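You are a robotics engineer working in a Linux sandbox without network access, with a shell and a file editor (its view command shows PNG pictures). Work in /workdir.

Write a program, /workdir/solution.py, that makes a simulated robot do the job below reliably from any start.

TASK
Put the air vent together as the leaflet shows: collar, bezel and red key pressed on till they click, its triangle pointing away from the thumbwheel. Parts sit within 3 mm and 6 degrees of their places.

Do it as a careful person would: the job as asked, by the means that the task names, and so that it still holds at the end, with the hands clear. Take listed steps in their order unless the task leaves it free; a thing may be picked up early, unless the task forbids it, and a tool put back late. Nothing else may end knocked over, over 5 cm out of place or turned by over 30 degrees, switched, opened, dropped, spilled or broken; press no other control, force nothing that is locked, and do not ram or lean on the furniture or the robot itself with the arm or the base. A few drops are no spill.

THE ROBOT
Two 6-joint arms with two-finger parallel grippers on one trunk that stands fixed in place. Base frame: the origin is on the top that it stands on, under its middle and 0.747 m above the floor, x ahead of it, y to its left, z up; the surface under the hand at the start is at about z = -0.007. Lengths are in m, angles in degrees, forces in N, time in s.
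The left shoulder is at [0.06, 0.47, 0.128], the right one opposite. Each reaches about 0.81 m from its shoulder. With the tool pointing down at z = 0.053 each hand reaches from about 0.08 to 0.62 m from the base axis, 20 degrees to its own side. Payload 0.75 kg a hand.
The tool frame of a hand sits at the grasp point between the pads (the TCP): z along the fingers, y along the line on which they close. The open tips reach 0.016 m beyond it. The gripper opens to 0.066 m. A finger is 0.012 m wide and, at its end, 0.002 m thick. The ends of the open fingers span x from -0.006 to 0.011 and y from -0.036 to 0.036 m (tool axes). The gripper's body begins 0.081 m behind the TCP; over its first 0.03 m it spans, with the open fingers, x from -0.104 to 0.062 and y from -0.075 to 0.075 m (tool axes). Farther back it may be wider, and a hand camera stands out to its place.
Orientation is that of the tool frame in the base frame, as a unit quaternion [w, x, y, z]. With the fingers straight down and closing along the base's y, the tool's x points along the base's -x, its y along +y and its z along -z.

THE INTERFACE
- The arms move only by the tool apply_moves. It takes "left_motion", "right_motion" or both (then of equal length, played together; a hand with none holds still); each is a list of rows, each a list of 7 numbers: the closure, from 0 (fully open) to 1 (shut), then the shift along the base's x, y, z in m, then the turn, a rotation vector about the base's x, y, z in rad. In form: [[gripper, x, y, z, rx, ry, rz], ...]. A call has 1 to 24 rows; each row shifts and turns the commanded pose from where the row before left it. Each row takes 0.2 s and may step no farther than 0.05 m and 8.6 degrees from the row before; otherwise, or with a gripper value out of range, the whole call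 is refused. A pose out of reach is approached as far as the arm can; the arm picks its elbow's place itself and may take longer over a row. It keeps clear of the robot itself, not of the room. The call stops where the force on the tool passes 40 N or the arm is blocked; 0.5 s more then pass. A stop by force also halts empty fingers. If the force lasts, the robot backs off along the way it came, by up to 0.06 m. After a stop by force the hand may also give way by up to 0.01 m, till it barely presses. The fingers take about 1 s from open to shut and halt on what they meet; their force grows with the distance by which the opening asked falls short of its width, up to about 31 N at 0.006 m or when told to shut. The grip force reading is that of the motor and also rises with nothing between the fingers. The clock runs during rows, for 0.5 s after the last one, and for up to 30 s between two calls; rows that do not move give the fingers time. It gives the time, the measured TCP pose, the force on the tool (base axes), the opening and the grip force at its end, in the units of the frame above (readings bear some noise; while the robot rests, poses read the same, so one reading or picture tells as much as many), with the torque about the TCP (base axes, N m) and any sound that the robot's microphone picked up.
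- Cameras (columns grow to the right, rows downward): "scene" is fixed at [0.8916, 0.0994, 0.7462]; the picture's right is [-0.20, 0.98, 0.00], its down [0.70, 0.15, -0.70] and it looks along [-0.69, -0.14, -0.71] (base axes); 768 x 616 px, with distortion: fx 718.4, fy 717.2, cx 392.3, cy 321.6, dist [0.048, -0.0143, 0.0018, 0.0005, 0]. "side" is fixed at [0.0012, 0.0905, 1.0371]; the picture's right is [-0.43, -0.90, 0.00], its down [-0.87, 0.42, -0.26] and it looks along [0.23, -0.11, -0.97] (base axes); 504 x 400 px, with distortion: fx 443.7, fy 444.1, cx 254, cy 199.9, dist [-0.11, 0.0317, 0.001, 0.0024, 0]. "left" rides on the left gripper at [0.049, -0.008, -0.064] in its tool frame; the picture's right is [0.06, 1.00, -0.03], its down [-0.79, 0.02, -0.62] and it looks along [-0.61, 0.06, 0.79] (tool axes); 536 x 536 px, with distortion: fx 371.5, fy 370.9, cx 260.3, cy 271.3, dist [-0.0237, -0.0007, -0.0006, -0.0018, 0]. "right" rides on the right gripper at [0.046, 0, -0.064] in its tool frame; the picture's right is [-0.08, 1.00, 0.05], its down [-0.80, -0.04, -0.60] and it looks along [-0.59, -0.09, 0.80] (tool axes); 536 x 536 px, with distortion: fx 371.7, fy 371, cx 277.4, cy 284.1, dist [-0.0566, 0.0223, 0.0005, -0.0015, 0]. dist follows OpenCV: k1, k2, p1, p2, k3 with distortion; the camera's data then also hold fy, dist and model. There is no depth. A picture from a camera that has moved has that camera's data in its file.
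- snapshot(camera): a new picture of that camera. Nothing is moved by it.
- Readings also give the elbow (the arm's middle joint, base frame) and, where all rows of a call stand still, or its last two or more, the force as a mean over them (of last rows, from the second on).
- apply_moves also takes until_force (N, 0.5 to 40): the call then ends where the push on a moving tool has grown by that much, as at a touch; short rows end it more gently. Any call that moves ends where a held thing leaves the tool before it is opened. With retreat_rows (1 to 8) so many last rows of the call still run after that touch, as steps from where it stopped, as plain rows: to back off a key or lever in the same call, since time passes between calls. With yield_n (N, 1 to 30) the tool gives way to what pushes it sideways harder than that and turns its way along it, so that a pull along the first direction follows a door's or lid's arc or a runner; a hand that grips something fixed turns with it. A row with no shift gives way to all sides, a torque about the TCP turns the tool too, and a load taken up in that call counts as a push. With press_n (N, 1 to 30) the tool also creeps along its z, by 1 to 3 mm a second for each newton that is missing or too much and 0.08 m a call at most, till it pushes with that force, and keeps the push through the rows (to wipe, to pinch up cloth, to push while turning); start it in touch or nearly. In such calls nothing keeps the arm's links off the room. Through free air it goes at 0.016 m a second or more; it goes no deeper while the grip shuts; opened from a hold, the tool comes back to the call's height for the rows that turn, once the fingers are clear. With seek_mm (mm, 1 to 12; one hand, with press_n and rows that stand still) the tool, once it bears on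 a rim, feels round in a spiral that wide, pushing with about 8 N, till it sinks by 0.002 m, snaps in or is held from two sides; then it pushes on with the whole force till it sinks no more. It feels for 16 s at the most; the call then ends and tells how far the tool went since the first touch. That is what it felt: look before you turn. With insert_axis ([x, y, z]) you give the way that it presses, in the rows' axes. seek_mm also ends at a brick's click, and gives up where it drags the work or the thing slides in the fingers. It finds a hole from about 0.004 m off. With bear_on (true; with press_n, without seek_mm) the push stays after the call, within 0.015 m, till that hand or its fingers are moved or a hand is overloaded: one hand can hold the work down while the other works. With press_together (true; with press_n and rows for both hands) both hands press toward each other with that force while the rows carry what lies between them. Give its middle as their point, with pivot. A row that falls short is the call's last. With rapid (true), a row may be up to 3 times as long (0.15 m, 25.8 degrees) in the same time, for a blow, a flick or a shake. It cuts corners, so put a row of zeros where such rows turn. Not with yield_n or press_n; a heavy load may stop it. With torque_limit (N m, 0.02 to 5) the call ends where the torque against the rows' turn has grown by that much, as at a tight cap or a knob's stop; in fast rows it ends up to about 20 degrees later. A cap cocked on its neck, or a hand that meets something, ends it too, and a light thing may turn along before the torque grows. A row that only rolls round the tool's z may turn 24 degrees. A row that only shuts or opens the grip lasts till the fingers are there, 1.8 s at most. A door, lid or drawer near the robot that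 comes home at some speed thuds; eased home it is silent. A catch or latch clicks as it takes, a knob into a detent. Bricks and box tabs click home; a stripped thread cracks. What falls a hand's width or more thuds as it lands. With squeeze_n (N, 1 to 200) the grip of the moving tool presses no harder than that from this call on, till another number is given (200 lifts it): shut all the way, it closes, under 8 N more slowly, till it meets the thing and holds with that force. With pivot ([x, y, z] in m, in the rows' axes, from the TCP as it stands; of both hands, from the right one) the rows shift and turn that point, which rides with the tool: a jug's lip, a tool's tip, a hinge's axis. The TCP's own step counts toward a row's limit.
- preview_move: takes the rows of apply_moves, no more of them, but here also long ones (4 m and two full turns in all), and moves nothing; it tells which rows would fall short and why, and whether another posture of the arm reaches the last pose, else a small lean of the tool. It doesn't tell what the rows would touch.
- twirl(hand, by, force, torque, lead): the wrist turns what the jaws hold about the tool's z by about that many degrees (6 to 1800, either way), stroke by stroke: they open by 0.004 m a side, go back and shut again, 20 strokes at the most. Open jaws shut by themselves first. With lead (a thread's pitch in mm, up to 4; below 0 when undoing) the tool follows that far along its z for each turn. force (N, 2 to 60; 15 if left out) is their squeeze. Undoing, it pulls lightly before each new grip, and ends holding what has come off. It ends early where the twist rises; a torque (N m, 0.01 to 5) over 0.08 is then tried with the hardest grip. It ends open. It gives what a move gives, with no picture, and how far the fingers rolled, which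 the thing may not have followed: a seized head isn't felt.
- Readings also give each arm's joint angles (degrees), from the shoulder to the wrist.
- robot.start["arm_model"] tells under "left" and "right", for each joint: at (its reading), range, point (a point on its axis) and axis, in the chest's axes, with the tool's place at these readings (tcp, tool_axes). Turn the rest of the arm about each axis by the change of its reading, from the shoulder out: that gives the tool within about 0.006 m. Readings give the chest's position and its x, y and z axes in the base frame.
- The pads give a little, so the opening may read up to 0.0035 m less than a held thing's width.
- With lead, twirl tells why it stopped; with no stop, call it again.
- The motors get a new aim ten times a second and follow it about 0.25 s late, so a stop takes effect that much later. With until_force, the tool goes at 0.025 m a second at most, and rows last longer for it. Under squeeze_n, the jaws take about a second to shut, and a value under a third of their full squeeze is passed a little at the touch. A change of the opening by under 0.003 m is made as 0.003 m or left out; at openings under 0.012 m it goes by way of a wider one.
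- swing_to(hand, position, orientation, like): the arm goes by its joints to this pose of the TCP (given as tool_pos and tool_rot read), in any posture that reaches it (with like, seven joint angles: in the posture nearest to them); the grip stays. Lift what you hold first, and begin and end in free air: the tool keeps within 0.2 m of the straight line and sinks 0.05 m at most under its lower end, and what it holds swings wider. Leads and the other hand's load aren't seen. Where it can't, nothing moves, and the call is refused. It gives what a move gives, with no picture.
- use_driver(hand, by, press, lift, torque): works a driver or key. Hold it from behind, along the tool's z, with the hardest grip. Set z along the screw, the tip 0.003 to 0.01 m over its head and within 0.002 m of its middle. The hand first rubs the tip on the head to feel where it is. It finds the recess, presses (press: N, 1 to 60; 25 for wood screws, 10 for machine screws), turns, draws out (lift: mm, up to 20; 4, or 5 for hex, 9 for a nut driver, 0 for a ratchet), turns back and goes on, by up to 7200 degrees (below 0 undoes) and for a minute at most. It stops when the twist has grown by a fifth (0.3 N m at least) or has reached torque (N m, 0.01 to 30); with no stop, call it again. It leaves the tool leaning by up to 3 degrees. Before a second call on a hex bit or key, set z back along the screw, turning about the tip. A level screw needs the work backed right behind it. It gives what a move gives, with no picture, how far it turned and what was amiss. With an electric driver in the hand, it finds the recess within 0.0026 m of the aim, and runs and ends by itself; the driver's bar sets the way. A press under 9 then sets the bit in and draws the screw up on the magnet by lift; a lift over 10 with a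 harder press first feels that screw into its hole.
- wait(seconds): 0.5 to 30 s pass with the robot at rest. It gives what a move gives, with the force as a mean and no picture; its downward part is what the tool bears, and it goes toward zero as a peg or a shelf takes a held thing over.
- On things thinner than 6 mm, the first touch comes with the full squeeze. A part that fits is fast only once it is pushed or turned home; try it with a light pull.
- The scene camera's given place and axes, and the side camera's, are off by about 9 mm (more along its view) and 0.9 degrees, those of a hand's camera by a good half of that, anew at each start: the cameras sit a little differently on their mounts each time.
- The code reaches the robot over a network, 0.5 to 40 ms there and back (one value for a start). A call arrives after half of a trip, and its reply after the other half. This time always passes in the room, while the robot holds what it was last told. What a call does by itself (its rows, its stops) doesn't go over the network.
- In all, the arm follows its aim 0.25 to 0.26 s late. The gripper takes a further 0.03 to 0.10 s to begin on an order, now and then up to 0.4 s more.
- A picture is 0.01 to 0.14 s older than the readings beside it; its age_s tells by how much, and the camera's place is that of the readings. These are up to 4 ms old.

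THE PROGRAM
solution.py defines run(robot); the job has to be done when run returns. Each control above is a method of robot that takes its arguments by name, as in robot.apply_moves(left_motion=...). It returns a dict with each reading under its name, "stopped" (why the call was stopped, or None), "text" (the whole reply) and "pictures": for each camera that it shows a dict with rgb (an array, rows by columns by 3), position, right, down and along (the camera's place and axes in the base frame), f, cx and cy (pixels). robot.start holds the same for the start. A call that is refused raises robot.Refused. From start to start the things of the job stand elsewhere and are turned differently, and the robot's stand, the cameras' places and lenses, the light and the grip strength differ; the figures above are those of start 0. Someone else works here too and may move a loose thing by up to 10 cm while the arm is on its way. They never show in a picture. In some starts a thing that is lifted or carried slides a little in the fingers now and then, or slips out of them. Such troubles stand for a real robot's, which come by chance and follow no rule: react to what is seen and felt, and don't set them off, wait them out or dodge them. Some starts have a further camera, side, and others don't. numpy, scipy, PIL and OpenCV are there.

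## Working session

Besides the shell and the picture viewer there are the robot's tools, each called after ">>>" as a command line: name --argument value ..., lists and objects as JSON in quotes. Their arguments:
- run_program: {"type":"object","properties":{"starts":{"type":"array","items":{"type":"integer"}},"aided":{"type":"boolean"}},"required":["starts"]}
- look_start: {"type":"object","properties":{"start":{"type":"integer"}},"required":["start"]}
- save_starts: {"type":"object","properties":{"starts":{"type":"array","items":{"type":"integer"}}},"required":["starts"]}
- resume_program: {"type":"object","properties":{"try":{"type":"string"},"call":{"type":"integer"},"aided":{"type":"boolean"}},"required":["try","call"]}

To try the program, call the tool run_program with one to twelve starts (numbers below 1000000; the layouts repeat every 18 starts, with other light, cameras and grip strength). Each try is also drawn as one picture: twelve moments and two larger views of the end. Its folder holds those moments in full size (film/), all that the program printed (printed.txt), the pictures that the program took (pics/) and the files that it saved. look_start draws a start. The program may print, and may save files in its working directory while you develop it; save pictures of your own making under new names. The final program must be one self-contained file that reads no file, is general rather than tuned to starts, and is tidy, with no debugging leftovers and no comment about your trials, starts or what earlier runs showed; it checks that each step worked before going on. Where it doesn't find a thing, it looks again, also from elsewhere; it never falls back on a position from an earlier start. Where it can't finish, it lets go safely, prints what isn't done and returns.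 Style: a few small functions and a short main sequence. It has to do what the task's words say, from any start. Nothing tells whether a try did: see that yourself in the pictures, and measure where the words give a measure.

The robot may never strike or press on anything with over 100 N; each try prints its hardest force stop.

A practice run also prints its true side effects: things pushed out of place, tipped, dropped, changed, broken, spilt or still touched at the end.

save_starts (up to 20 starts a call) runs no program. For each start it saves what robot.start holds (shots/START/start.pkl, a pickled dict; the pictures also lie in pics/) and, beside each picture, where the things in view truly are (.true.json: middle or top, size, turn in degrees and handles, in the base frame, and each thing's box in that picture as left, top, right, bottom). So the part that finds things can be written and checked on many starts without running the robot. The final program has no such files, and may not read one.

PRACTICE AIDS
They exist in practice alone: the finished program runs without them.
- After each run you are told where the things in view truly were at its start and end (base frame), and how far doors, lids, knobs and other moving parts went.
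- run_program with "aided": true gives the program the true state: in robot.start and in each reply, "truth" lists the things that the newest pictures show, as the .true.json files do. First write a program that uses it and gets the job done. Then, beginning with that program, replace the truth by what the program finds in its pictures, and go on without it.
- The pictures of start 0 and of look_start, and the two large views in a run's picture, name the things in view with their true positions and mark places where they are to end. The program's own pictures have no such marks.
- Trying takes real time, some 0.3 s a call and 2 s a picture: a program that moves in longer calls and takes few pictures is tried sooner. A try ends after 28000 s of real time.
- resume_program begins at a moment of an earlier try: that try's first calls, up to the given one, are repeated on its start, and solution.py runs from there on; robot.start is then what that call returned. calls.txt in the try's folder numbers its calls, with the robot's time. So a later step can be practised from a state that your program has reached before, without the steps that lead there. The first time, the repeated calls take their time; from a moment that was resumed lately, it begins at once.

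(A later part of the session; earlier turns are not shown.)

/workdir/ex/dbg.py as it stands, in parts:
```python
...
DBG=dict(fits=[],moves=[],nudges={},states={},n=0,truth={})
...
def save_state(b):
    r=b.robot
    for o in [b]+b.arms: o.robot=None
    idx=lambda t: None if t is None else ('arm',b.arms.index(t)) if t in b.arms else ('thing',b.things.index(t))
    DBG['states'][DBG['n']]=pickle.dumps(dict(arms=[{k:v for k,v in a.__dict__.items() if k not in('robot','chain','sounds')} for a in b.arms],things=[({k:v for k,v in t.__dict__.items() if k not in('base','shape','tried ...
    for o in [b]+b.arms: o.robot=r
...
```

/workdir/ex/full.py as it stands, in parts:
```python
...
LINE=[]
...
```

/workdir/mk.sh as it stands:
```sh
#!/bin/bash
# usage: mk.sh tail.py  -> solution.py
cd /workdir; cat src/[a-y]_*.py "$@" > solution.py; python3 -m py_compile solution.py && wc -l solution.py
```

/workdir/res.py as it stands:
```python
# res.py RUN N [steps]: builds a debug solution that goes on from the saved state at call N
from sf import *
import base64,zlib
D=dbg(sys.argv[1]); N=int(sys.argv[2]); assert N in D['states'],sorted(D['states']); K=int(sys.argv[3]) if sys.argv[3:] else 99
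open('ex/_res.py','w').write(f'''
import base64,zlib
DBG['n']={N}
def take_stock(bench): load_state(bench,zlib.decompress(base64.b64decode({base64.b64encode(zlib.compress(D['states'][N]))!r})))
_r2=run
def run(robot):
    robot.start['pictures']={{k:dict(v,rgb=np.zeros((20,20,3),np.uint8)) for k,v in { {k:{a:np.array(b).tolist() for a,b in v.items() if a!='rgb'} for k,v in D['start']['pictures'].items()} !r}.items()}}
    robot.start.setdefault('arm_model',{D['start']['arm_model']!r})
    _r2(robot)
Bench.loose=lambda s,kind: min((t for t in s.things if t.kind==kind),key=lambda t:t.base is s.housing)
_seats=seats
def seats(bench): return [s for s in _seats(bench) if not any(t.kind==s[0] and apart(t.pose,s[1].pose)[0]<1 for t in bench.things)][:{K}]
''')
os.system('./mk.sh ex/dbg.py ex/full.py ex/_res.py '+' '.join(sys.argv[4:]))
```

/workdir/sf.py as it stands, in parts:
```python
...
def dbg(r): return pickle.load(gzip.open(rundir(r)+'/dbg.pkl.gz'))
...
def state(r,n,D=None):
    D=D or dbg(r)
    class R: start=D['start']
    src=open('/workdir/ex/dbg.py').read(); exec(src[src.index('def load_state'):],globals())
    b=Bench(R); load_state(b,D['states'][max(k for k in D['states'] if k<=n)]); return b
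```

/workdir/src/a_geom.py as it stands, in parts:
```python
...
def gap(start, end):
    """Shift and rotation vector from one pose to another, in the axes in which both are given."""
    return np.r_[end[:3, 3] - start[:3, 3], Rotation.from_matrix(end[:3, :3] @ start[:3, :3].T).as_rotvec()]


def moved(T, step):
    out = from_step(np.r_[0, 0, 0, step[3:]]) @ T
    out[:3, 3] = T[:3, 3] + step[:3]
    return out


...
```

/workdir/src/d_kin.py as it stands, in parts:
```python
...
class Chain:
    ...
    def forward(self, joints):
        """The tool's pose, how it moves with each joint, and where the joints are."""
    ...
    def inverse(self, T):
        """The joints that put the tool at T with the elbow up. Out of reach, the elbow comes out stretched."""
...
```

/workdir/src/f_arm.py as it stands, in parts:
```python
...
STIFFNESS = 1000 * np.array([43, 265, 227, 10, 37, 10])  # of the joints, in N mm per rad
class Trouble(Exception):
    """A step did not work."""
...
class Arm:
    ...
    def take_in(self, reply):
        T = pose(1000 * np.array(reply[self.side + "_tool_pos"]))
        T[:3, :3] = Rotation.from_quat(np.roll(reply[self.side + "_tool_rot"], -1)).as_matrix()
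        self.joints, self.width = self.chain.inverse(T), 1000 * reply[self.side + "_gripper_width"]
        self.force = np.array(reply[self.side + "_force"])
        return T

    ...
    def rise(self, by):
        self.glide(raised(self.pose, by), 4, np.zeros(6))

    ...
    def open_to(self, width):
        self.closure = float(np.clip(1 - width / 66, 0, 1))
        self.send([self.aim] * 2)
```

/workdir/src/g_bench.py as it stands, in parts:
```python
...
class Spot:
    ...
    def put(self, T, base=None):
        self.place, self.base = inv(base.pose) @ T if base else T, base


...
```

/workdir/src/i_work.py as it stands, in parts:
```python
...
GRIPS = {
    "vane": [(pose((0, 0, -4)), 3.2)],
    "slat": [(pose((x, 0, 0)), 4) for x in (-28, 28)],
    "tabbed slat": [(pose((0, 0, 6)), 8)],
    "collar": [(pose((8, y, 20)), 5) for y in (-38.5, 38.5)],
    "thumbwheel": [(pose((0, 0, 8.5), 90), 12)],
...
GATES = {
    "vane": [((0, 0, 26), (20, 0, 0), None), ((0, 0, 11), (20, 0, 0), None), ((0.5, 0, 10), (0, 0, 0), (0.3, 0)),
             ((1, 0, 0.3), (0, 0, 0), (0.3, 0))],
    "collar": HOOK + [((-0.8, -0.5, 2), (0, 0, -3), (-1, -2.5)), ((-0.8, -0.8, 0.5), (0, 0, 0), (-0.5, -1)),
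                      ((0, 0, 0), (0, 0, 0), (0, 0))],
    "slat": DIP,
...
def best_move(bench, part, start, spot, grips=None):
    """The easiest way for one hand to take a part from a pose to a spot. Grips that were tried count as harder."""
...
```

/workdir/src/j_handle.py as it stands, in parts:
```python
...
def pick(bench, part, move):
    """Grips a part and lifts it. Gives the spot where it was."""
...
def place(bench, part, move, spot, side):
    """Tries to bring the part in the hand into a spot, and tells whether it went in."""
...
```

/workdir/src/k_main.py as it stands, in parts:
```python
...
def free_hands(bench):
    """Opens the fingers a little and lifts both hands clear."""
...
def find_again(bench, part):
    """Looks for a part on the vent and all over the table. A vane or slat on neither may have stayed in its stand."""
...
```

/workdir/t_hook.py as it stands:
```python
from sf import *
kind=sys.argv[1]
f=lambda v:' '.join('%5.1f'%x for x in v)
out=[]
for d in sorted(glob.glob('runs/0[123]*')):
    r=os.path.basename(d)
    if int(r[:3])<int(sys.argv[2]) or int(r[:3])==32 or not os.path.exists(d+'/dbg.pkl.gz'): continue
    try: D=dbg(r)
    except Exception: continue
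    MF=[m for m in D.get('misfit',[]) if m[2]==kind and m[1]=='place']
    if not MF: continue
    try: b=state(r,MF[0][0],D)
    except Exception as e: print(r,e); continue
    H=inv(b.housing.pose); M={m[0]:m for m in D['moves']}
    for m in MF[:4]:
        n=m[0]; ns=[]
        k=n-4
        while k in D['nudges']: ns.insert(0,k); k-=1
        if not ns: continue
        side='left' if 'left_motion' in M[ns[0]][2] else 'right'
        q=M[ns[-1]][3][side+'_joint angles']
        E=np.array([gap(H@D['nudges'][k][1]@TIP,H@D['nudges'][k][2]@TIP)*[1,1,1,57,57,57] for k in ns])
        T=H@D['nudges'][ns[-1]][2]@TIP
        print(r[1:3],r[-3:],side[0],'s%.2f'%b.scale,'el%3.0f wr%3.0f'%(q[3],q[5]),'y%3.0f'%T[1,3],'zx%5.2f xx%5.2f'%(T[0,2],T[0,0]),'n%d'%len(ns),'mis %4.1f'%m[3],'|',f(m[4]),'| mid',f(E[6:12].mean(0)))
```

```bash
cd /workdir && ./mk.sh && python3 t_hook.py bezel 40; python3 hl.py 040_start375 717 815 bezel collar
```

```text
1412 solution.py
717 true ([1.0, -2.0, 50.0], 0, 0) ([223.0, 157.0, 0.0], 0, 0)
718 l -429.4 121.1 260.8 | rows 17 | F 5 7 2 w66.0  
719 r 242.0 195.0  96.6 | rows 24 | F -1 1 4 w66.0  
720 fit bezel 224.6 157.3  -8.2  -0.2  -0.2  -0.1 0.83 moved   1.1   1.9   1.1  -0.0  -0.3  -0.0 #170 
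721 r 245.2 195.0  30.3 | rows 10 | F -1 1 4 w18.7  
722 fit bezel 224.5 157.6  -8.5  -0.2  -0.1   0.0 0.86 moved  -0.1   0.3  -0.3   0.0   0.1   0.1 #171 
723 r 246.0 193.6  23.8 |   1.5  -2.8  -1.5  -0.2  -0.1  -0.0 | F -2 1 5 w18.7  
724 r 245.2 195.7  19.5 |   1.4  -2.0  -0.7  -0.4  -0.1   0.0 | F 4 -10 1 w18.7  
725 r 244.1 199.0  16.6 |   0.9  -0.0   1.5   0.2   0.2   0.0 | F -0 1 3 w18.7  
726 r 244.8 197.1   8.9 |   1.0  -1.9  -2.8  -0.4  -0.2  -0.0 | F 1 -2 3 w18.7  
727 r 243.3 197.6   5.7 |  -0.3  -1.4  -1.2  -0.3   0.4   0.2 | F 1 -7 2 w18.7  
728 r 243.9 198.4   1.9 |   0.5  -0.6  -0.0  -0.4   0.1  -0.1 | F 3 -9 2 w18.7  
729 r 244.1 200.4  -1.7 |   0.9   1.4   1.2   0.3  -0.1  -0.0 | F -0 1 4 w18.7  
730 r 242.5 198.7  -2.2 |  -0.7  -0.3   0.7   0.0   0.4  -0.1 | F 1 -1 -2 w18.7  
731 r 243.4 198.4  -1.8 |   0.3  -0.6   0.4  -0.1   0.1   0.2 | F 1 -4 -2 w18.7  
732 r 242.8 200.2  -3.8 |  -0.4   1.2  -0.9   0.2   0.3  -0.1 | F 2 -8 1 w18.7  
733 r 243.2 199.0  -4.0 |   0.0   0.0  -0.2  -0.1   0.1  -0.2 | F -0 1 -3 w18.7  
734 r 243.0 198.8  -4.0 | rows 2 | F -2 6 0 w7.3  
735 r 243.3 198.5  -0.4 |   0.3  -0.3  -1.2  -0.0   0.0   0.0 | F 1 1 -8 w7.3  
736 r 243.3 198.3   5.2 |   0.3  -0.5  -0.4   0.2   0.0   0.1 | F -0 1 -8 w7.3  
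737 r 243.7 198.5   9.6 |   0.7  -0.3  -0.8  -0.0  -0.1   0.0 | F 1 1 -7 w7.3  
738 r 243.0 200.0  15.6 |  -0.0   1.3   0.4   0.1  -0.0   0.1 | F 1 2 -8 w7.3  
739 r  21.1  45.3  93.4 | rows 20 | F -2 2 4 w7.3  
740 l -159.5 -60.4 202.8 | rows 17 | F -0 1 3 w66.0  
741 true ([1.0, -2.0, 50.0], 0, 0) ([2.0, 2.0, 104.0], 0, 7)
743 fit bezel   2.2   3.6  93.9  -5.9   2.5   0.0 0.70 moved  -0.3  -0.0  -0.2   0.3  -0.2  -0.2 #174 
744 r  21.6  45.0  87.9 |   0.3  -0.6  -1.1   0.1  -0.1  -0.1 | F -1 1 4 w7.2  
745 r  21.5  45.0  84.8 |   0.0  -0.9   0.2   0.1  -0.2  -0.2 | F -1 1 4 w7.2  
746 r  20.5  45.5  80.7 |  -0.9   0.2  -0.1   0.1  -0.0   0.5 | F -2 0 4 w7.2  
747 r  21.8  45.4  76.8 |   0.3  -0.2   0.1  -0.0   0.1   0.1 | F -5 4 2 w7.2  
748 r  21.1  46.4  73.1 |  -0.3   0.5   0.4  -0.0  -0.0  -0.2 | F -1 1 4 w7.2  
749 r  17.9  41.0  73.0 |  -0.4  -0.5  -0.1  -0.9   0.5  -0.4 | F 0 7 -4 w7.2  
750 r  17.5  40.4  72.4 |  -0.7  -1.1   1.9  -1.5   1.4  -1.0 | F 16 -3 -1 w7.3  
751 r  17.3  40.3  72.0 |  -0.9  -1.2   1.5  -1.5   1.2  -1.2 | F 18 -5 -2 w7.3  
752 r  17.2  40.3  72.0 |  -1.0  -1.2   1.5  -1.5   1.2  -1.2 | F 3 8 0 w7.3  
753 r  16.9  40.3  70.9 |  -1.2  -1.3   2.0  -1.6   1.8  -1.5 | F 14 0 -0 w7.5  
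754 r  15.2  39.8  71.7 |  -2.8  -1.7   2.8  -1.7   1.8  -1.5 | F 11 1 -0 w7.8  
755 r  13.2  39.2  71.8 |  -4.8  -2.4   2.9  -1.5   2.0  -0.7 | F 9 2 2 w8.1  
756 r  13.8  39.5  71.7 |  -2.7  -0.8   1.3   0.3   0.1   0.3 | F -7 3 1 w7.2  
757 r  13.9  39.5  71.6 |  -5.8  -2.0   2.8   0.1   0.6   0.5 | F -12 5 1 w7.2  
758 r  14.0  39.8  71.1 |  -5.7  -1.7   2.2   0.3   0.6   0.6 | F -22 12 6 w7.2  
759 r  14.1  39.9  71.1 |  -5.6  -1.7   2.2   0.4   0.5   0.6 | F -22 13 4 w7.3  
760 r  15.2  39.4  73.0 |  -4.5  -1.7   4.0   0.1   1.1   0.4 | F -21 18 3 w7.6  
761 r  16.6  39.5  72.4 |  -3.0  -1.7   3.4   0.2   0.9   0.4 | F -10 8 8 w7.6  
762 r  18.9  40.9  69.4 |  -0.7  -0.3   0.4  -0.1   0.5   0.3 | F -3 6 7 w7.3  
763 r  19.3  40.8  69.8 |  -0.4   0.2   0.4   0.2   0.7   0.2 | F -16 13 6 w7.2  
764 r  19.2  41.1  69.6 |   0.4  -0.4  -0.2   0.0   0.4   0.1 | F 7 -6 9 w7.2  
765 r  19.3  41.1  69.6 | rows 1 | F -10 9 4 w7.2  
766 true ([0.0, -3.0, 50.0], 0, 0) ([2.0, -2.0, 79.0], 0, 4)
768 fit bezel   2.4  -0.5  70.0  -3.8   1.8  -0.1 0.71 moved   2.0  -0.2   4.9  -3.9   1.4  -0.1 #177 misfit 10.9
769 r  19.7  39.9  73.3 |   0.4  -1.2  -1.3  -0.2   0.1   0.1 | F -7 3 -7 w7.2  
770 r  20.0  37.8  79.1 |   0.7  -3.3  -0.5  -0.5  -0.1   0.2 | F -2 1 -7 w7.2  
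771 r  20.6  38.0  82.7 |   1.3  -3.1  -1.9  -0.6  -0.4  -0.0 | F 3 -2 -5 w7.2  
772 r  20.3  39.8  88.5 |   1.0  -1.3  -1.1  -0.3  -0.3   0.0 | F -1 1 -8 w7.2  
773 r  24.8  41.5  96.3 | rows 8 | F -1 1 4 w7.2  
774 true ([0.0, -3.0, 50.0], 0, 0) ([8.0, -1.0, 107.0], 0, 6)
776 fit bezel   8.0  -0.1  97.7  -5.9   2.7   0.2 0.72 moved  -0.0  -0.0  -0.9   0.2   0.4   0.2 #180 
777 r  25.0  41.5  93.5 |   2.0  -1.4   1.3   0.0   0.2  -0.0 | F -4 3 2 w7.2  
778 r  23.6  42.6  87.8 |   2.4  -1.8  -0.3  -0.0   0.1  -0.0 | F 6 -5 1 w7.2  
779 r  20.4  45.2  83.2 |   0.9  -0.6  -0.7  -0.3  -0.2  -0.0 | F 10 -8 -3 w7.2  
780 r  20.7  44.6  77.6 |   0.8  -0.9  -0.0  -0.0   0.1  -0.1 | F -1 1 4 w7.2  
781 r  19.7  45.5  71.0 |   0.2  -0.3  -1.0  -0.3  -0.1  -0.1 | F 1 -1 4 w7.2  
782 r  15.8  41.0  70.5 |  -0.5  -0.4  -0.6  -0.9   0.3   0.0 | F 1 7 -1 w7.2  
783 r  15.4  40.3  70.9 |  -0.8  -1.1   0.4  -1.6   1.3  -0.8 | F 18 -2 -2 w7.3  
784 r  14.6  40.1  71.5 |  -1.6  -1.3   1.7  -1.7   1.4  -1.1 | F 8 4 -0 w7.3  
785 r  13.8  40.3  71.0 |  -2.4  -1.1   1.2  -1.7   1.7  -1.3 | F 1 9 2 w7.3  
786 r  12.6  39.8  71.3 |  -3.5  -1.6   3.1  -1.6   1.9  -1.5 | F 12 0 0 w7.6  
787 r  10.5  38.6  70.4 |  -5.5  -2.9   2.3  -1.7   2.0  -0.5 | F 4 6 4 w8.1  
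788 r   9.9  37.7  69.5 |  -6.1  -3.7   1.4  -1.7   2.0  -0.2 | F -5 12 5 w8.3  
789 r  12.5  38.7  70.1 |  -1.3  -0.9   0.6   0.0  -0.1   0.8 | F -10 6 -3 w7.5  
790 r  12.9  39.1  70.3 |  -4.8  -2.3   2.1   0.2   0.6   0.9 | F -19 10 2 w7.3  
791 r  13.0  39.5  69.6 |  -4.7  -2.0   1.5   0.4   0.7   0.8 | F -18 10 6 w7.3  
792 r  13.2  39.9  69.0 |  -4.5  -1.5   0.9   0.3   0.3   0.8 | F -4 -0 2 w7.3  
793 r  13.4  39.7  69.5 |  -4.4  -1.3   0.5  -0.7   0.8   0.7 | F -21 17 0 w7.3  
794 r  13.3  39.4  70.3 |  -4.4  -1.7   2.0  -0.4   1.0   0.5 | F -22 18 1 w7.3  
795 r  13.5  39.3  70.5 |  -4.3  -1.8   2.3  -0.1   0.9   0.6 | F -23 18 6 w7.3  
796 r  13.8  39.6  71.1 |  -3.9  -1.0   2.2  -0.2   0.8   0.4 | F -22 16 2 w7.3  
797 r  14.0  39.5  71.5 |  -3.8  -1.1   2.7   0.3   1.0   0.5 | F -20 14 7 w7.3  
798 r  13.9  39.6  71.3 |  -3.8  -1.1   2.4   0.4   1.0   0.5 | F -17 11 10 w7.3  
799 r  13.0  40.2  68.8 |  -3.9  -1.3   0.5   0.3   0.7   0.5 | F -7 5 8 w7.3  
800 r  13.0  40.2  68.7 |  -3.9  -1.3  -0.1   0.3   0.7   0.5 | F -11 5 3 w7.3  
801 r  13.0  40.2  68.7 |  -3.9  -1.3  -0.0   0.3   0.7   0.5 | F -9 6 3 w7.3  
802 r  12.9  40.3  68.7 | rows 1 | F -5 5 -2 w7.3  
803 true ([1.0, -3.0, 52.0], 0, 1) ([2.0, -4.0, 77.0], 0, 1)
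805 fit bezel   1.3  -1.4  68.3   0.1   0.9   0.0 0.68 moved   5.0  -0.1   3.4  -0.3   0.1  -0.4 #183 misfit 5.2
806 r  12.8  38.5  71.6 |  -0.1  -1.8  -2.2  -0.4  -0.3   0.0 | F -5 4 -9 w7.3  
807 r  13.9  37.3  75.0 |   1.0  -2.9  -3.7  -0.6  -0.4  -0.2 | F -8 4 -10 w7.3  
808 r  14.5  34.4  79.7 |   1.6  -5.9  -4.1  -0.7  -0.6  -0.2 | F -5 1 -12 w7.3  
809 r  13.9  35.1  84.2 |   1.0  -5.2  -4.6  -0.6  -0.6  -0.0 | F -2 -0 -13 w7.3  
810 r  13.3  40.0  89.3 |   0.4  -0.2   0.6  -0.1  -0.0   0.0 | F -1 -0 -7 w7.3  
811 r 238.3 197.1  19.9 | rows 20 | F -1 1 4 w7.2  
812 true ([-0.0, -1.0, 50.0], 0, 0) ([226.0, 156.0, 27.0], 1, 4)
814 fit bezel 225.8 155.4  17.5   1.3   2.8   0.5 0.65 moved  -1.1   0.1  -1.9   1.5   2.8   0.3 #186 
815 r 241.8 197.0  14.8 |   4.0  -1.1   0.2   0.2   0.2   0.1 | F 4 -11 0 w7.2  
```

```bash
cd /workdir && cat > t_k.py <<'E'
from sf import *
r=sys.argv[1]; D=dbg(r); a,e=int(sys.argv[2]),int(sys.argv[3]); b=state(r,a,D); a=max(k for k in D['states'] if k<=a)
f=lambda v:' '.join('%5.2f'%x for x in v)
A={arm.side:arm.chain.forward(arm.aim)[0] for arm in b.arms}; X=[];Y=[]
for n,_,k,o in D['moves']:
    if a<n<=e:
        for arm in b.arms:
            if arm.side+'_motion' in k:
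                for row in k[arm.side+'_motion']: A[arm.side]=moved(A[arm.side],np.array(row[1:])*[1000,1000,1000,1,1,1])
                arm.take_in(o); J=arm.chain.forward(arm.joints)[1]
                tau=J.T@np.r_[arm.force,1000*np.array(o[arm.side+'_wrist_torque'])]/1000
                d=np.degrees(arm.chain.inverse(A[arm.side])-arm.joints); X.append(d); Y.append(tau)
                if len(sys.argv)>4 and n>=int(sys.argv[4]): print(n,f(d),'|',f(tau))
X=np.array(X);Y=np.array(Y)
print([(np.round(np.polyfit(np.radians(X[:,j]),Y[:,j],1)[0],1),np.round(np.corrcoef(X[:,j],Y[:,j])[0,1],2)) for j in range(6)])
E
python3 t_k.py 040_start375 717 765 744; cat kp.py | head -30
```

```text
744  0.09  0.21 -0.65 -0.11 -0.14  0.04 | -0.02 -1.54 -1.26 -0.12  0.04 -0.00
745 -0.23  0.27 -0.55  0.31 -0.31 -0.36 |  0.11 -1.43 -1.13 -0.03  0.07 -0.01
746 -0.02  0.04 -0.25 -0.01 -0.41  0.34 |  0.45 -1.40 -1.12  0.12  0.06 -0.03
747 -0.12 -0.55 -0.38  0.15 -0.47  0.23 |  0.22 -0.77 -2.16  0.03 -1.00 -0.03
748  0.06  0.07 -0.18 -0.02 -0.53  0.15 | -0.03 -1.75 -1.50 -0.09 -0.07 -0.02
749  1.81 -1.42 -0.23  1.46 -0.68  0.96 | -2.58  1.14 -0.58 -1.65 -1.18 -0.19
750  2.76  0.29 -1.36  1.54 -0.22  1.22 | -2.95  0.95  4.45 -1.82  2.72 -0.28
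751  2.69  0.27 -1.31  1.64 -0.53  0.96 | -2.92  1.48  5.32 -1.69  3.04 -0.19
752  2.87 -0.52 -0.82  1.23 -0.86  1.25 | -3.59 -0.09 -0.74 -1.87 -0.50 -0.17
753  2.97  0.55 -1.56  1.17  0.28  0.87 | -3.63  0.18  2.87 -1.94  1.78 -0.17
754  2.84  0.59 -1.37  1.07  0.09  0.67 | -3.03  0.44  2.38 -1.55  1.61 -0.11
755  2.57  0.62 -0.79  1.17  0.00  1.06 | -2.89 -0.86  0.89 -1.44  1.00 -0.19
756 -0.29 -0.19  0.04 -0.92  0.68 -0.36 |  0.63 -0.89 -2.71  0.73 -1.62  0.11
757 -0.79 -0.21  0.46 -1.25  0.69 -0.42 |  1.16 -1.30 -4.41  1.09 -2.89  0.22
758 -0.82 -0.10  0.44 -1.09  0.90 -0.39 |  1.20 -3.55 -8.76  1.16 -4.75  0.19
759 -0.85 -0.16  0.72 -0.98  0.90 -0.44 |  0.91 -3.03 -8.67  1.02 -5.13  0.13
760  0.73 -0.39  0.60  0.11  0.84  0.18 | -0.98 -2.56 -9.06 -0.34 -5.48  0.00
761  0.45  1.31 -0.11  0.36  1.39  0.14 | -0.24 -3.92 -5.92 -0.01 -2.41  0.05
762  0.77  1.08 -0.07  0.39  1.07  0.28 | -1.40 -3.61 -4.07 -0.56 -1.53  0.03
763  0.50 -0.00 -0.20 -0.41  0.78  0.42 | -0.54 -3.32 -7.84 -0.13 -4.05  0.05
764  0.29  1.48 -1.43 -0.40  0.55  0.64 |  0.02 -3.96 -0.04  0.23  1.60  0.02
765 -0.06 -0.57 -0.40  0.15 -0.19 -0.15 | -0.29 -1.85 -4.70 -0.23 -2.21  0.03
[(np.float64(-67.7), np.float64(-0.97)), (np.float64(-104.8), np.float64(-0.62)), (np.float64(-244.1), np.float64(-0.82)), (np.float64(-61.9), np.float64(-0.94)), (np.float64(-131.3), np.float64(-0.63)), (np.float64(-9.9), np.float64(-0.78))]
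from sf import *
for d in sorted(sum((glob.glob(f'runs/{a}*') for a in sys.argv[2:]),[])):
    r=os.path.basename(d); D=dbg(r); n0=[m[0] for m in D['misfit'] if m[2]==sys.argv[1] and m[1]=='inspect']
    if not n0: continue
    b=state(r,n0[0],D); H=inv(b.housing.pose@stretched(dict(STEPS)[sys.argv[1]],b.scale)); out=[]; first=None
    for n,_,k,o in D['moves']:
        for arm in b.arms:
            if n0[0]<n<n0[0]+45 and len(k.get(arm.side+'_motion',[]))==3:
                arm.take_in(o); T=H@arm.pose@TIP; out.append('%.0f,%.0f,%.0f'%tuple(H[:3,:3]@arm.force)+('*' if 'heard' in o else ''))
                if first is None: first=T[:3,3]
    print(r[4:],np.round(first),np.round(T[:3,3]),' '.join(out))
```

```bash
cd /workdir && for a in "040_start417 324 365" "040_start417 701 745" "040_start330 805 850" "040_start333 324 365" "040_start333 707 750" "040_start331 313 350" "040_start357 388 430" "040_start357 785 830"; do python3 t_k.py $a | sed 's/np.float64//g'; done
```

```text
[((-78.4), (-0.97)), ((-49.3), (-0.53)), ((-220.1), (-0.84)), ((-58.2), (-0.93)), ((-122.6), (-0.27)), ((-8.8), (-0.72))]
[((-58.6), (-0.94)), ((-5.4), (-0.04)), ((-236.5), (-0.73)), ((-66.3), (-0.93)), ((-132.6), (-0.34)), ((-6.7), (-0.76))]
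[((-67.4), (-0.96)), ((-81.3), (-0.52)), ((-304.4), (-0.9)), ((-60.2), (-0.94)), ((-83.0), (-0.28)), ((-9.6), (-0.83))]
[((-77.6), (-0.96)), ((-54.7), (-0.44)), ((-265.7), (-0.72)), ((-50.2), (-0.88)), ((-71.3), (-0.22)), ((-8.4), (-0.63))]
[((-67.6), (-0.98)), ((-60.6), (-0.45)), ((-276.1), (-0.88)), ((-64.0), (-0.93)), ((-52.9), (-0.15)), ((-8.8), (-0.82))]
[((-69.7), (-0.96)), ((-79.2), (-0.62)), ((-288.7), (-0.86)), ((-59.6), (-0.92)), ((-157.1), (-0.46)), ((-8.5), (-0.78))]
[((-79.2), (-0.98)), ((-51.2), (-0.44)), ((-266.6), (-0.84)), ((-44.3), (-0.88)), ((-0.4), (-0.0)), ((-6.1), (-0.47))]
[((-73.0), (-0.93)), ((-126.1), (-0.8)), ((-233.4), (-0.8)), ((-53.0), (-0.77)), ((-18.6), (-0.11)), ((-5.5), (-0.5))]
```

```bash
cd /workdir && cat > ex/hook.py <<'E'

def scaled(G,s): return [(a,b,c and (c[0]*s,c[1]*s)) for a,b,c in G]
K0=STIFFNESS.copy(); K1=1000*np.array([43,265,227,60,37,10])
PLAN='A H K H K A H K H K A H K'.split()
def install(bench,part,seat):
    G=GATES[part.kind]; VAR={'A':(G,K0),'H':(scaled(G,.5),K0),'K':(G,K1),'L':(scaled(G,.7),K1)}
    for name in PLAN:
      try:
        GATES[part.kind],STIFFNESS[:]=VAR[name[0]]; part.tried.clear(); bench.sounds.clear(); LINE.clear(); n=DBG['n']; save_state(bench)
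        move=best_move(bench,part,part.pose,seat,[GRIPS[part.kind][1]] if '-' in name else None); arm=move.arm
        origin=pick(bench,part,move)
        place(bench,part,move,seat,-1 if '-' in name else 1); f=DBG['fits'][-1]; slid=gap(inv(seat.pose)@f['guess'],inv(seat.pose)@f['fit'][0])*[1,1,1,57,57,57]
        F=max(norm(m[3][arm.side+'_force'][:2]) for m in DBG['moves'] if m[0]>n)
        print(name,n,*LINE,DBG['misfit'][-1][4] if LINE else '','slid',slid,'F%.0f'%F,*bench.sounds)
        if bench.clicked: break
        arm.rise(20); place(bench,part,move,origin,1); part.put(origin.pose,origin.base); arm.open_to(arm.width+8); arm.rise(20)
      except Trouble as t:
        print(t); free_hands(bench); find_again(bench,part)
    raise Trouble('done')
E
python3 res.py 040_start375 717 1 ex/hook.py
```

```text
1523 solution.py
```

>>> resume_program --try "040_start375" --call 717 --aided true

```text
start 375: the program ran to its end; ended at 1818 s after 1131 calls; force stops 0; side effects: none; picture: runs/041_start375/film.png
truly, at the start (base frame, m): short vane middle [0.047, 0.269, 0.017], turned -168.0 degrees; short vane middle [0.054, 0.237, 0.017], turned -168.0 degrees; short vane middle [0.061, 0.204, 0.017], turned -168.0 degrees; short vane middle [0.068, 0.172, 0.017], turned -168.0 degrees; short vane middle [0.075, 0.139, 0.017], turned -168.0 degrees; long slat middle [0.201, -0.32, 0.017], turned 102.0 degrees; tabbed slat middle [0.231, -0.314, 0.02], turned 102.0 degrees; long slat middle [0.17, -0.327, 0.017], turned 102.0 degrees; long slat middle [0.262, -0.307, 0.017], turned 102.0 degrees; thumbwheel middle [0.378, 0.022, 0.012], turned 114.0 degrees; vent collar middle [0.325, 0.272, 0.013], turned -19.0 degrees; vent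 bezel middle [0.41, -0.255, 0.004], turned -79.0 degrees; hazard key middle [0.142, -0.212, 0.001], turned -78.0 degrees; wheel stand middle [0.345, -0.056, 0.009], turned -75.0 degrees; vent housing middle [0.211, -0.066, 0.021], turned -79.0 degrees; leaflet middle [0.539, -0.022, 0.127], turned -79.0 degrees
truly, at the end (base frame, m): short vane middle [0.196, 0.003, 0.033], turned 11.0 degrees; short vane middle [0.201, -0.023, 0.033], turned -169.0 degrees; short vane middle [0.206, -0.05, 0.033], turned -169.0 degrees; short vane middle [0.212, -0.077, 0.033], turned -169.0 degrees; short vane middle [0.217, -0.103, 0.033], turned 11.0 degrees; long slat middle [0.18, -0.056, 0.066], turned 101.0 degrees; tabbed slat middle [0.198, -0.052, 0.069], turned -79.0 degrees; long slat middle [0.235, -0.045, 0.066], turned -79.0 degrees; long slat middle [0.216, -0.048, 0.066], turned -79.0 degrees; thumbwheel middle [0.211, -0.144, 0.069], turned 101.0 degrees; vent collar middle [0.211, -0.067, 0.054], turned -79.0 degrees; vent bezel middle [0.427, -0.299, 0.004], turned -82.0 degrees; hazard key middle [0.142, -0.212, 0.001], turned -78.0 degrees; slat stand middle [0.216, -0.317, 0.009], turned -79.0 degrees; detailing brush middle [0.512, 0.437, 0.005], turned -96.0 degrees; vane stand middle [0.061, 0.205, 0.009], turned 12.0 degrees
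A 717 p3.9 [ 1.1 -0.8  1.8 -1.6  0.6 -0.1] slid [-0.2 -0.1  2.  -1.4  0.5 -0.1] F20
H 795 p1.0 [ 0.4 -0.2  1.  -0.1 -0.   0.1] slid [ 0.3  0.   0.7 -0.1 -0.1 -0.1] F17
K 864 p1.3 [ 0.5 -0.4  0.8 -0.5  0.1  0. ] slid [ 0.1  0.   0.7 -0.6  0.1 -0.2] F18
H 939 p1.4 [ 0.6 -0.9  0.9 -0.6 -0.  -0. ] slid [ 0.2 -0.   1.  -0.7 -0.1 -0. ] F19
K 1007 p0.9 [ 1.  -0.5  0.7 -0.1 -0.1 -0.1] slid [-0.   0.   0.7 -0.2 -0.2 -0.3] F19
A 1077 p1.9 [ 0.7 -0.7  1.2 -0.7  0.1 -0.2] slid [ 3.4 -0.1  1.5 -1.  -0.5 -0.2] F25
H 1162 p1.3 [ 0.9 -0.8  0.8 -0.4 -0.1 -0.1] slid [ 0.   0.   0.2 -0.4 -0.1 -0.2] F17
the right arm did not get there (stopped in row 6 (right hand): the held thing left the tool; the commanded pose is now the measured one)
H 1282 p12.4 [ 1.1 -1.5  9.9 -2.4 -0.5  0.6] slid [-1.   0.2  1.4 -0.8  0.3 -0.5] F19
K 1394 p11.2 [ 1.3 -2.7  9.4 -1.7  0.3  0.5] slid [ 0.6  0.2  0.3 -0.2  0.4 -0.6] F22
A 1503 p6.2 [ 1.7 -2.8  6.1 -0.1  0.   0.4] slid [ 1.   0.4 -1.   1.4  0.4 -0.6] F20
H 1615 p10.0 [ 1.3 -1.4  8.5 -1.2  0.4  0.4] slid [ 0.8  0.1  0.6  0.4  0.5 -0.3] F20
K 1728 p8.3 [-0.6 -2.2  6.4  0.3 -1.1 -0.4] slid [-0.8  1.2 -1.9  1.8 -0.8 -1.5] F18
Stopped: done. Not done: bezel.
1848 1403 s 198 MB
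```

```bash
cd /workdir && ./mk.sh; python3 hl.py 041_start375 1225 1335 bezel collar wheel | cut -c1-170
```

```text
1412 solution.py
1225 r 265.4 184.5   1.9 | rows 1 | F -3 7 -1 w4.0  
1226 true ([75.0, -17.0, 65.0], 0, 45) ([0.0, -3.0, 50.0], 0, 0) ([246.0, 145.0, 1.0], 1, 1)
1228 fit bezel 244.3 144.4  -7.6   0.1  -0.1   0.8 0.65 moved  -0.3   0.2   0.1   0.4   0.2   0.0 #97 misfit 0.8
1229 r 265.9 184.1   2.1 | rows 2 | F -2 4 -3 w12.2  
1230 r 267.3 183.1   6.8 |   1.3  -1.0  -0.3  -0.3   0.2   0.2 | F -2 4 -6 w12.2  
1231 r 267.7 181.4  11.5 |   1.7  -2.6  -0.6  -0.5   0.2   0.2 | F 0 1 -8 w12.2  
1232 r 267.6 181.5  16.4 |   1.7  -2.6  -0.7  -0.5   0.2   0.3 | F -0 1 -7 w12.2  
1233 r 267.4 182.9  21.3 |   1.4  -1.2  -0.8  -0.5   0.1   0.4 | F -1 2 -7 w12.2  
1234 l -427.2 119.7 261.2 | rows 18 | F 2 2 -5 w66.0  
1235 r 266.3 184.5  95.8 | rows 10 | F -1 1 5 w66.0  
1236 true ([75.0, -17.0, 65.0], 0, 45) ([0.0, -3.0, 50.0], 0, 0) ([247.0, 144.0, 0.0], 1, 0)
1236 fit bezel 248.4 144.2  -8.1  -0.2  -0.2   1.0 0.84 moved   4.1   0.3   0.1   0.0  -0.1   0.4 #98 
1237 r 269.6 182.6  30.9 | rows 10 | F -0 2 5 w19.1  
1238 fit bezel 248.2 144.4  -8.4  -0.2  -0.0   1.0 0.86 moved  -0.2   0.2  -0.3   0.0   0.2   0.0 #99 
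1239 r 269.8 182.6  26.2 |   1.4  -1.2   0.6  -0.4   0.3   0.6 | F -1 1 4 w19.1  
1240 r 270.5 184.0  20.3 |   3.3  -1.0  -0.1  -0.5   0.1   0.0 | F -0 -0 4 w19.1  
1241 r 268.1 186.6  15.5 |   2.0   0.4   0.3   0.0  -0.0   0.0 | F -0 2 4 w19.1  
1242 r 267.3 186.8  15.3 |   1.2   0.7  -0.2  -0.0  -0.0   0.0 | F 1 1 0 w19.1  
1243 r 266.2 184.5  10.5 |  -0.8  -2.2  -0.2  -0.3   0.3  -0.0 | F -1 1 4 w19.1  
1244 r 266.4 186.5   6.6 |  -0.3   0.1   0.4   0.1   0.2   0.1 | F 1 -2 4 w19.1  
1245 r 266.6 185.6   1.1 |   0.2  -0.7  -0.7  -0.3   0.1  -0.2 | F -1 0 4 w19.1  
1246 r 267.0 184.9  -3.3 |   0.9  -1.2  -0.5  -0.2  -0.0  -0.1 | F -0 2 4 w19.1  
1247 r 265.5 186.2  -4.2 |  -0.6   0.1  -0.9   0.1  -0.1  -0.0 | F -0 3 -1 w19.1  
1248 r 265.4 186.7  -4.1 |  -0.7   0.6   0.1   0.3   0.1   0.1 | F 0 -4 -1 w19.1  
1249 r 266.1 186.4  -3.2 |  -0.0   0.3   0.9   0.2  -0.1   0.3 | F 0 -3 -1 w19.1  
1250 r 266.1 185.9  -2.9 | rows 2 | F 2 -8 0 w7.0  
1251 r 266.2 186.9   0.4 |   0.1   1.0  -1.5  -0.3  -0.2   0.1 | F 0 1 -8 w7.0  
1252 r 265.7 184.9   6.0 |  -0.3  -1.0  -0.7  -0.2   0.1  -0.0 | F -4 12 -6 w7.0  
1253 r 265.4 186.2  12.1 |  -0.7   0.3   0.6  -0.2   0.1   0.0 | F 0 2 -8 w7.0  
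1254 r 265.6 186.5  17.8 |  -0.5   0.6   1.4   0.2   0.1   0.1 | F -3 13 -5 w7.0  
1255 r 265.4 183.7 109.3 | rows 19 | F -0 -2 0 w0.0  stopped in row 6 (right hand): the held thing left the tool;
1256 l -427.3 119.6 258.7 | rows 1 | F 0 1 4 w66.0  
1257 l -427.3 119.6 258.6 | rows 2 | F -0 0 4 w66.0  
1258 l -427.8 119.1 259.2 |  -0.4  -0.5  -4.4  -0.2   0.2  -0.0 | F -4 -4 -5 w66.0  
1259 l -426.6 121.0 264.1 |   0.7   1.4  -4.5  -0.5   0.6  -0.0 | F -4 -4 -6 w66.0  
1260 l -426.6 119.2 272.1 |   0.7  -0.4  -1.5   0.4   0.0   0.1 | F -0 1 -4 w66.0  
1261 r 265.6 184.1 109.9 | rows 1 | F 1 -4 -2 w0.0  
1262 r 265.7 184.6 110.3 | rows 2 | F 1 -3 -4 w10.0  
1263 r 265.3 186.7 118.6 |  -0.4   2.1   3.4   0.7   0.1   0.2 | F -1 2 -5 w10.0  
1264 r 266.2 185.9 118.7 |   0.6   1.3   0.1   0.5  -0.0   0.2 | F -1 3 -3 w10.0  
1265 r 265.5 185.4 125.0 |  -0.2   0.8  -0.3  -0.0   0.0  -0.0 | F 0 -1 -6 w10.0  
1266 r 314.0 -19.5 268.2 | rows 13 | F -3 8 4 w10.0  
1267 l -315.0 -103.5 260.1 | rows 10 | F -8 2 -4 w66.0  
1268 true ([75.0, -17.0, 65.0], 0, 45) ([0.0, -3.0, 50.0], 0, 0) ([243.0, 164.0, 0.0], -11, 0)
1269 l -303.7  -9.0 256.3 | rows 4 | F -8 -1 -4 w66.0  
1271 l -346.3  75.1 258.5 | rows 4 | F 9 4 4 w66.0  
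1273 l -427.8 120.2 257.0 | rows 5 | F 6 7 5 w66.0  
1275 r 125.1 -188.0 268.0 | rows 11 | F 8 0 -5 w65.8  
1277 r 151.6 -94.6 267.1 | rows 5 | F 3 -2 -0 w65.8  
1279 r 221.6 -31.4 267.6 | rows 5 | F -8 6 6 w65.8  
1281 r 313.7 -20.0 268.1 | rows 5 | F -2 7 5 w65.8  
1283 r 270.3 189.3 169.2 | rows 24 | F 1 -10 -1 w65.8  
1284 r 271.2 199.8 102.5 | rows 5 | F 1 1 6 w65.8  
1285 fit bezel 245.5 163.1  -8.2  -0.2  -0.1 -10.7 0.80 moved  -0.1   1.1   1.0  -0.0  -0.2  -0.2 #100 
1286 r 272.6 199.3  36.4 | rows 10 | F 1 -1 4 w18.6  
1287 fit bezel 245.7 163.0  -8.9  -0.3  -0.0 -10.5 0.77 moved   0.1  -0.1  -0.7  -0.2   0.1   0.3 #101 
1288 r 271.5 196.4  32.4 |  -0.8  -3.1   1.2  -1.8   0.1   0.5 | F 1 -10 1 w18.6  
1289 r 272.7 200.8  31.9 |   0.6   1.0   5.9  -0.8  -0.3   0.5 | F 1 5 4 w18.6  
1290 r 273.0 200.6  20.9 |   1.2   0.6   0.1  -0.7  -0.3   0.6 | F 1 3 4 w18.6  
1291 r 271.2 198.1  17.1 |  -0.4  -2.2   1.5  -0.7   0.0   0.5 | F -1 6 1 w18.6  
1292 r 270.7 198.3  17.4 |  -0.9  -2.0   1.8  -0.7   0.2   0.5 | F -1 5 -0 w18.6  
1293 r 270.2 198.5  17.5 |  -1.4  -1.8   1.9  -0.7   0.4   0.4 | F -1 3 1 w18.6  
1294 r 270.6 198.7  17.5 |  -1.0  -1.6   1.9  -0.7   0.4   0.2 | F -0 5 2 w18.6  
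1295 r 271.8 198.7  17.2 |   0.2  -1.6   1.6  -0.9   0.1  -0.1 | F 0 0 -1 w18.6  
1296 r 269.8 198.8  17.8 |  -1.8  -1.5   2.2  -0.5   0.6   0.5 | F -1 6 2 w18.6  
1297 r 269.4 197.5  12.7 |  -0.8  -1.7  -0.0  -0.7   0.3   0.2 | F 0 -1 3 w18.6  
1298 r 269.1 197.5   9.0 |  -1.6  -2.1   1.4  -1.0   0.5   0.5 | F 0 -0 4 w18.6  
1299 r 270.1 198.5   4.4 |  -1.1  -1.5   1.7  -0.6   0.4   0.8 | F -0 2 4 w18.6  
1300 r 271.0 199.8   1.3 |  -0.6  -0.5   3.7  -0.5   0.3   0.4 | F 1 2 4 w18.6  
1301 r 270.5 198.2  -0.9 |  -1.1  -2.1   1.5  -0.6   0.3   0.0 | F 0 8 -0 w18.6  
1302 r 271.8 197.5  -1.5 |   0.2  -2.8   0.9  -0.7  -0.0   0.2 | F -0 -4 -5 w18.6  
1303 r 271.7 197.5  -1.5 |   0.1  -2.8  -0.0  -0.7  -0.0   0.2 | F 0 -3 -3 w18.6  
1304 r 271.7 197.5  -1.5 |   0.1  -2.8  -0.0  -0.7  -0.0   0.2 | F -0 -4 -4 w18.6  
1305 r 271.7 197.5  -1.5 |   0.1  -2.8  -0.0  -0.7  -0.0   0.2 | F 0 -3 -4 w18.6  
1306 r 271.3 197.9  -1.1 | rows 2 | F 1 3 0 w7.3  
1307 r 269.7 196.2   6.8 |  -1.6  -1.7   3.1  -0.3   0.3   0.6 | F 1 1 -8 w7.3  
1308 r 270.2 196.2   7.7 |  -1.1  -1.7   0.9  -0.6   0.3   0.5 | F 0 -5 -3 w7.3  
1309 r 268.9 196.0  14.6 |  -2.4  -1.9   1.4  -0.5   0.6   0.6 | F -0 7 -6 w7.3  
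1310 r 269.1 197.3  18.2 |  -2.1  -0.7   0.1  -0.3   0.6   0.3 | F -1 5 -7 w7.3  
1311 r  21.3  47.1 103.4 | rows 22 | F 0 1 4 w7.3  
1312 l -160.0 -60.8 206.4 | rows 18 | F 0 0 4 w66.0  
1313 true ([75.0, -17.0, 65.0], 0, 45) ([0.0, -3.0, 50.0], 0, 0) ([2.0, 4.0, 111.0], 0, 8)
1315 fit bezel   2.1   4.9 102.3  -7.5   2.0   0.4 0.70 moved  -0.5   0.2   0.5  -0.5  -0.6  -0.6 #104 
1316 r  21.3  45.9 104.1 |  -0.3  -0.9   6.1  -1.0   0.2   0.7 | F 4 -4 0 w7.3  
1317 r  21.7  47.7  98.5 |  -0.1   1.2   5.8  -0.3   0.1   0.8 | F -1 2 4 w7.3  
1318 r  23.4  45.6  91.3 |   1.3  -0.5   4.0  -0.8  -0.3   0.9 | F 0 2 4 w7.3  
1319 r  22.0  44.3  88.9 |  -0.1  -1.9   1.6  -0.8  -0.0   0.3 | F -7 9 -2 w7.3  
1320 r  23.2  44.4  88.5 |   1.1  -1.7   1.2  -0.8  -0.2   0.4 | F 3 -4 1 w7.3  
1321 r  23.4  43.3  88.2 |   1.3  -2.8   0.9  -0.8  -0.4   0.7 | F 0 1 1 w7.2  
1322 r  22.8  42.9  88.6 |   0.7  -3.3   0.3  -1.0  -0.2   0.7 | F -5 5 -2 w7.2  
1323 r  22.7  42.9  88.6 |   0.6  -3.3   1.3  -1.0  -0.2   0.7 | F 2 -2 -2 w7.2  
1324 r  22.4  41.1  84.3 |  -0.1  -2.9   0.1  -0.7  -0.2   0.6 | F 0 1 4 w7.2  
1325 r  22.2  42.1  81.7 |  -0.1  -2.9   2.0  -0.9  -0.1   0.3 | F -5 5 2 w7.2  
1326 r  22.2  43.9  75.7 |   0.1  -2.3   0.3  -0.8  -0.1   0.3 | F 1 0 4 w7.2  
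1327 r  22.7  43.4  75.2 |   0.6  -2.7  -0.5  -0.9  -0.4   0.5 | F -5 4 -6 w7.2  
1328 r  23.0  43.0  76.0 |   0.9  -3.1   0.8  -0.9  -0.4   0.5 | F -2 3 -6 w7.2  
1329 r  23.2  42.7  76.0 |   1.1  -3.4  -0.0  -1.0  -0.4   0.5 | F 2 -1 -3 w7.2  
1330 r  23.2  42.7  76.0 |   1.1  -3.4  -0.0  -1.0  -0.4   0.5 | F 2 -1 -4 w7.2  
1331 r  22.5  43.8  77.1 |   0.4  -2.4   1.0  -0.9  -0.2   0.4 | F 3 -3 -4 w7.2  
1332 r  19.3  39.9  78.3 |   0.3  -1.9   2.6  -0.6  -0.1   0.3 | F -5 11 -4 w7.2  
1333 r  18.9  39.9  78.0 |  -0.1  -1.9   2.3  -0.7   0.2   0.2 | F -4 8 2 w7.2  
1334 r  18.4  40.2  77.4 |  -0.6  -1.6   1.7  -0.6   0.3   0.2 | F -2 6 -1 w7.2  
1335 r  18.6  40.9  76.1 |  -0.3  -0.9   2.9  -1.1   0.5  -0.2 | F 12 -6 -0 w7.2  
```

```bash
cd /workdir && python3 - <<'E'
from sf import *
D=dbg('041_start375'); M={m[0]:m for m in D['moves']}
print(M[1255][3]['text']); print(M[1255][3].keys()); print(M[1261][3]['text'][:400])
import glob
for d in sorted(glob.glob('runs/0[1234]*')):
    if os.path.exists(d+'/dbg.pkl.gz') and int(d[5:8])>=15:
        try: D=dbg(os.path.basename(d))
        except Exception: continue
        s=[(m[0],m[3]['stopped'][:75]) for m in D['moves'] if m[3]['stopped']]
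        if s: print(d,s)
E
cat ex/prev.py | head -30; grep -rh -m3 "" runs/*/printed.txt | grep -i "row" | head -5
```

```text
time_s: 1285.7
left_tool_pos: [0.2639, 0.3755, 0.2806]
left_tool_rot: [-0.108, 0.221, 0.967, 0.061]
left_force: [0.4, 0.9, 0.7]
left_wrist_torque: [-0.14, -0.01, -0.02]
left_gripper_width: 0.066
left_grip_force: 0.1
left_joint angles: [28.0, -15.9, 0.0, 98.0, -3.9, 111.8, 1.2]
left_elbow: [0.038, 0.4819, 0.433]
right_tool_pos: [0.4457, -0.286, 0.1276]
right_tool_rot: [0.017, 0.784, -0.62, 0.019]
right_force: [-2.4, -0.4, 0.3]
right_wrist_torque: [-0.05, -0.13, 0.04]
right_gripper_width: 0.0
right_grip_force: 24.7
right_joint angles: [26.8, 15.9, 0.0, 88.2, -2.9, 76.8, -76.0]
right_elbow: [0.1839, -0.407, 0.3999]
right joints allow a turn about the tool's z of: [250.0, -100.0]
chest position: [-0.0002, -0.0001, 0.1281]
chest axes: [[1.0, 0.0, 0.0], [0.0, 1.0, 0.0], [0.0, 0.0, 1.0]]
stopped in row 6 (right hand): the held thing left the tool; the commanded pose is now the measured one
dict_keys(['stopped', 'text', 'time_s', 'left_tool_pos', 'left_tool_rot', 'left_force', 'left_wrist_torque', 'left_gripper_width', 'left_grip_force', 'left_joint angles', 'left_elbow', 'right_tool_pos', 'right_tool_rot', 'right_force', 'right_wrist_torque', 'right_gripper_width', 'right_grip_force', 'right_joint angles', 'right_elbow', "right joints allow a turn about the tool's z of", 'chest position', 'chest axes', 'stopped in row 6 (right hand)'])
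time_s: 1290.2
left_tool_pos: [0.2633, 0.3742, 0.2916]
left_tool_rot: [-0.108, 0.22, 0.967, 0.064]
left_force: [2.1, -1.2, -4.6]
left_wrist_torque: [0.08, -0.17, -0.01]
left_gripper_width: 0.066
left_grip_force: 0.1
left_joint angles: [28.5, -15.6, 0.0, 95.6, -4.0, 113.9, 1.7]
left_elbow: [0.0399, 0.481, 0.4331]
right_tool_pos: [0.4461, -0.2861, 0.1282]
right_tool_rot: [0.017, 0.785, -0.619, 0.02]
runs/020_start323 [(1042, 'stopped in row 1 (right hand): the force on the tool passed its limit at 40'), (1119, 'stopped in row 22 (right hand): the force on the tool passed its limit at 5')]
runs/022_start327 [(650, 'stopped in row 1 (right hand): the held thing left the tool; the commanded ')]
runs/041_start375 [(1255, 'stopped in row 6 (right hand): the held thing left the tool; the commanded ')]


def run(robot):
    import pickle
    bench=Bench(robot); arm=bench.arms[1]; out=[]
    bench.park(bench.arms[0]); bench.park(arm)
    def pv(poses):
        T=arm.chain.forward(arm.aim)[0]; rows=[]
        for P in poses:
            s=gap(T,P); rows.append([0.8,*(s[:3]/1000),*s[3:]]); T=P
        return robot.preview_move(right_motion=rows)
    V=pose((128.3,-333.9,16.3),-15)
    for pitch in (0,12,-12,24,-24,36,-36):
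        for flip in (0,180):
            T=V@pose((0,0,-4),flip,pitch)@DOWN@inv(TIP)
            r=pv([raised(T,120),raised(T,35),T])
            print(pitch,flip,np.round(np.degrees(arm.chain.inverse(T))),r['text'][:330].replace('\n',' / '))
    print({k:v for k,v in r.items() if k!='text'})
    rng=np.random.default_rng(0)
    while len(out)<900:
        rad,ang=rng.uniform(110,260),rng.uniform(10,125)
        T=pose((60+rad*np.cos(np.radians(ang)),-470+rad*np.sin(np.radians(ang)),rng.uniform(0,60) if rng.random()<.6 else rng.uniform(60,170)),rng.uniform(0,360),rng.uniform(-36,36))@DOWN@inv(TIP)
        q=arm.chain.inverse(T)
        if not np.all((q>arm.chain.ranges[:,0]+.08)&(q<arm.chain.ranges[:,1]-.08)) or q[4]<.26: continue
        way=[arm.chain.forward(x)[0] for x in np.linspace(arm.aim,q,5)[1:]]
        out.append((T,q,pv(way)['text']))
    pickle.dump(out,open('pv.pkl','wb'))
0 0 [ 62. -25. 156.   0.  49.  77.] right hand would fall short: row 2, 3 (row 2: the arm would meet the robot's body; short by 0.018 m and 0.0 degrees; no clear posture reaches the last pose from here; it does with the tool turned by [-29.0, 8.0, 0.0] degrees about the base axes)
0 180 [  65.  -25.  156.    0.   49. -100.] right hand would fall short: row 2, 3 (row 2: the arm would meet the robot's body; short by 0.015 m and 0.0 degrees; no clear posture reaches the last pose from here; it does with the tool turned by [-26.0, -15.0, 0.0] degrees about the base axes)
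12 0 [ 47. -20. 154.  13.  53.  53.] right hand would fall short: row 2, 3 (row 2: the arm would meet the robot's body; short by 0.016 m and 0.0 degrees; no clear posture reaches the last pose from here; it does with the tool turned by [-28.0, 8.0, 6.0] degrees about the base axes)
```

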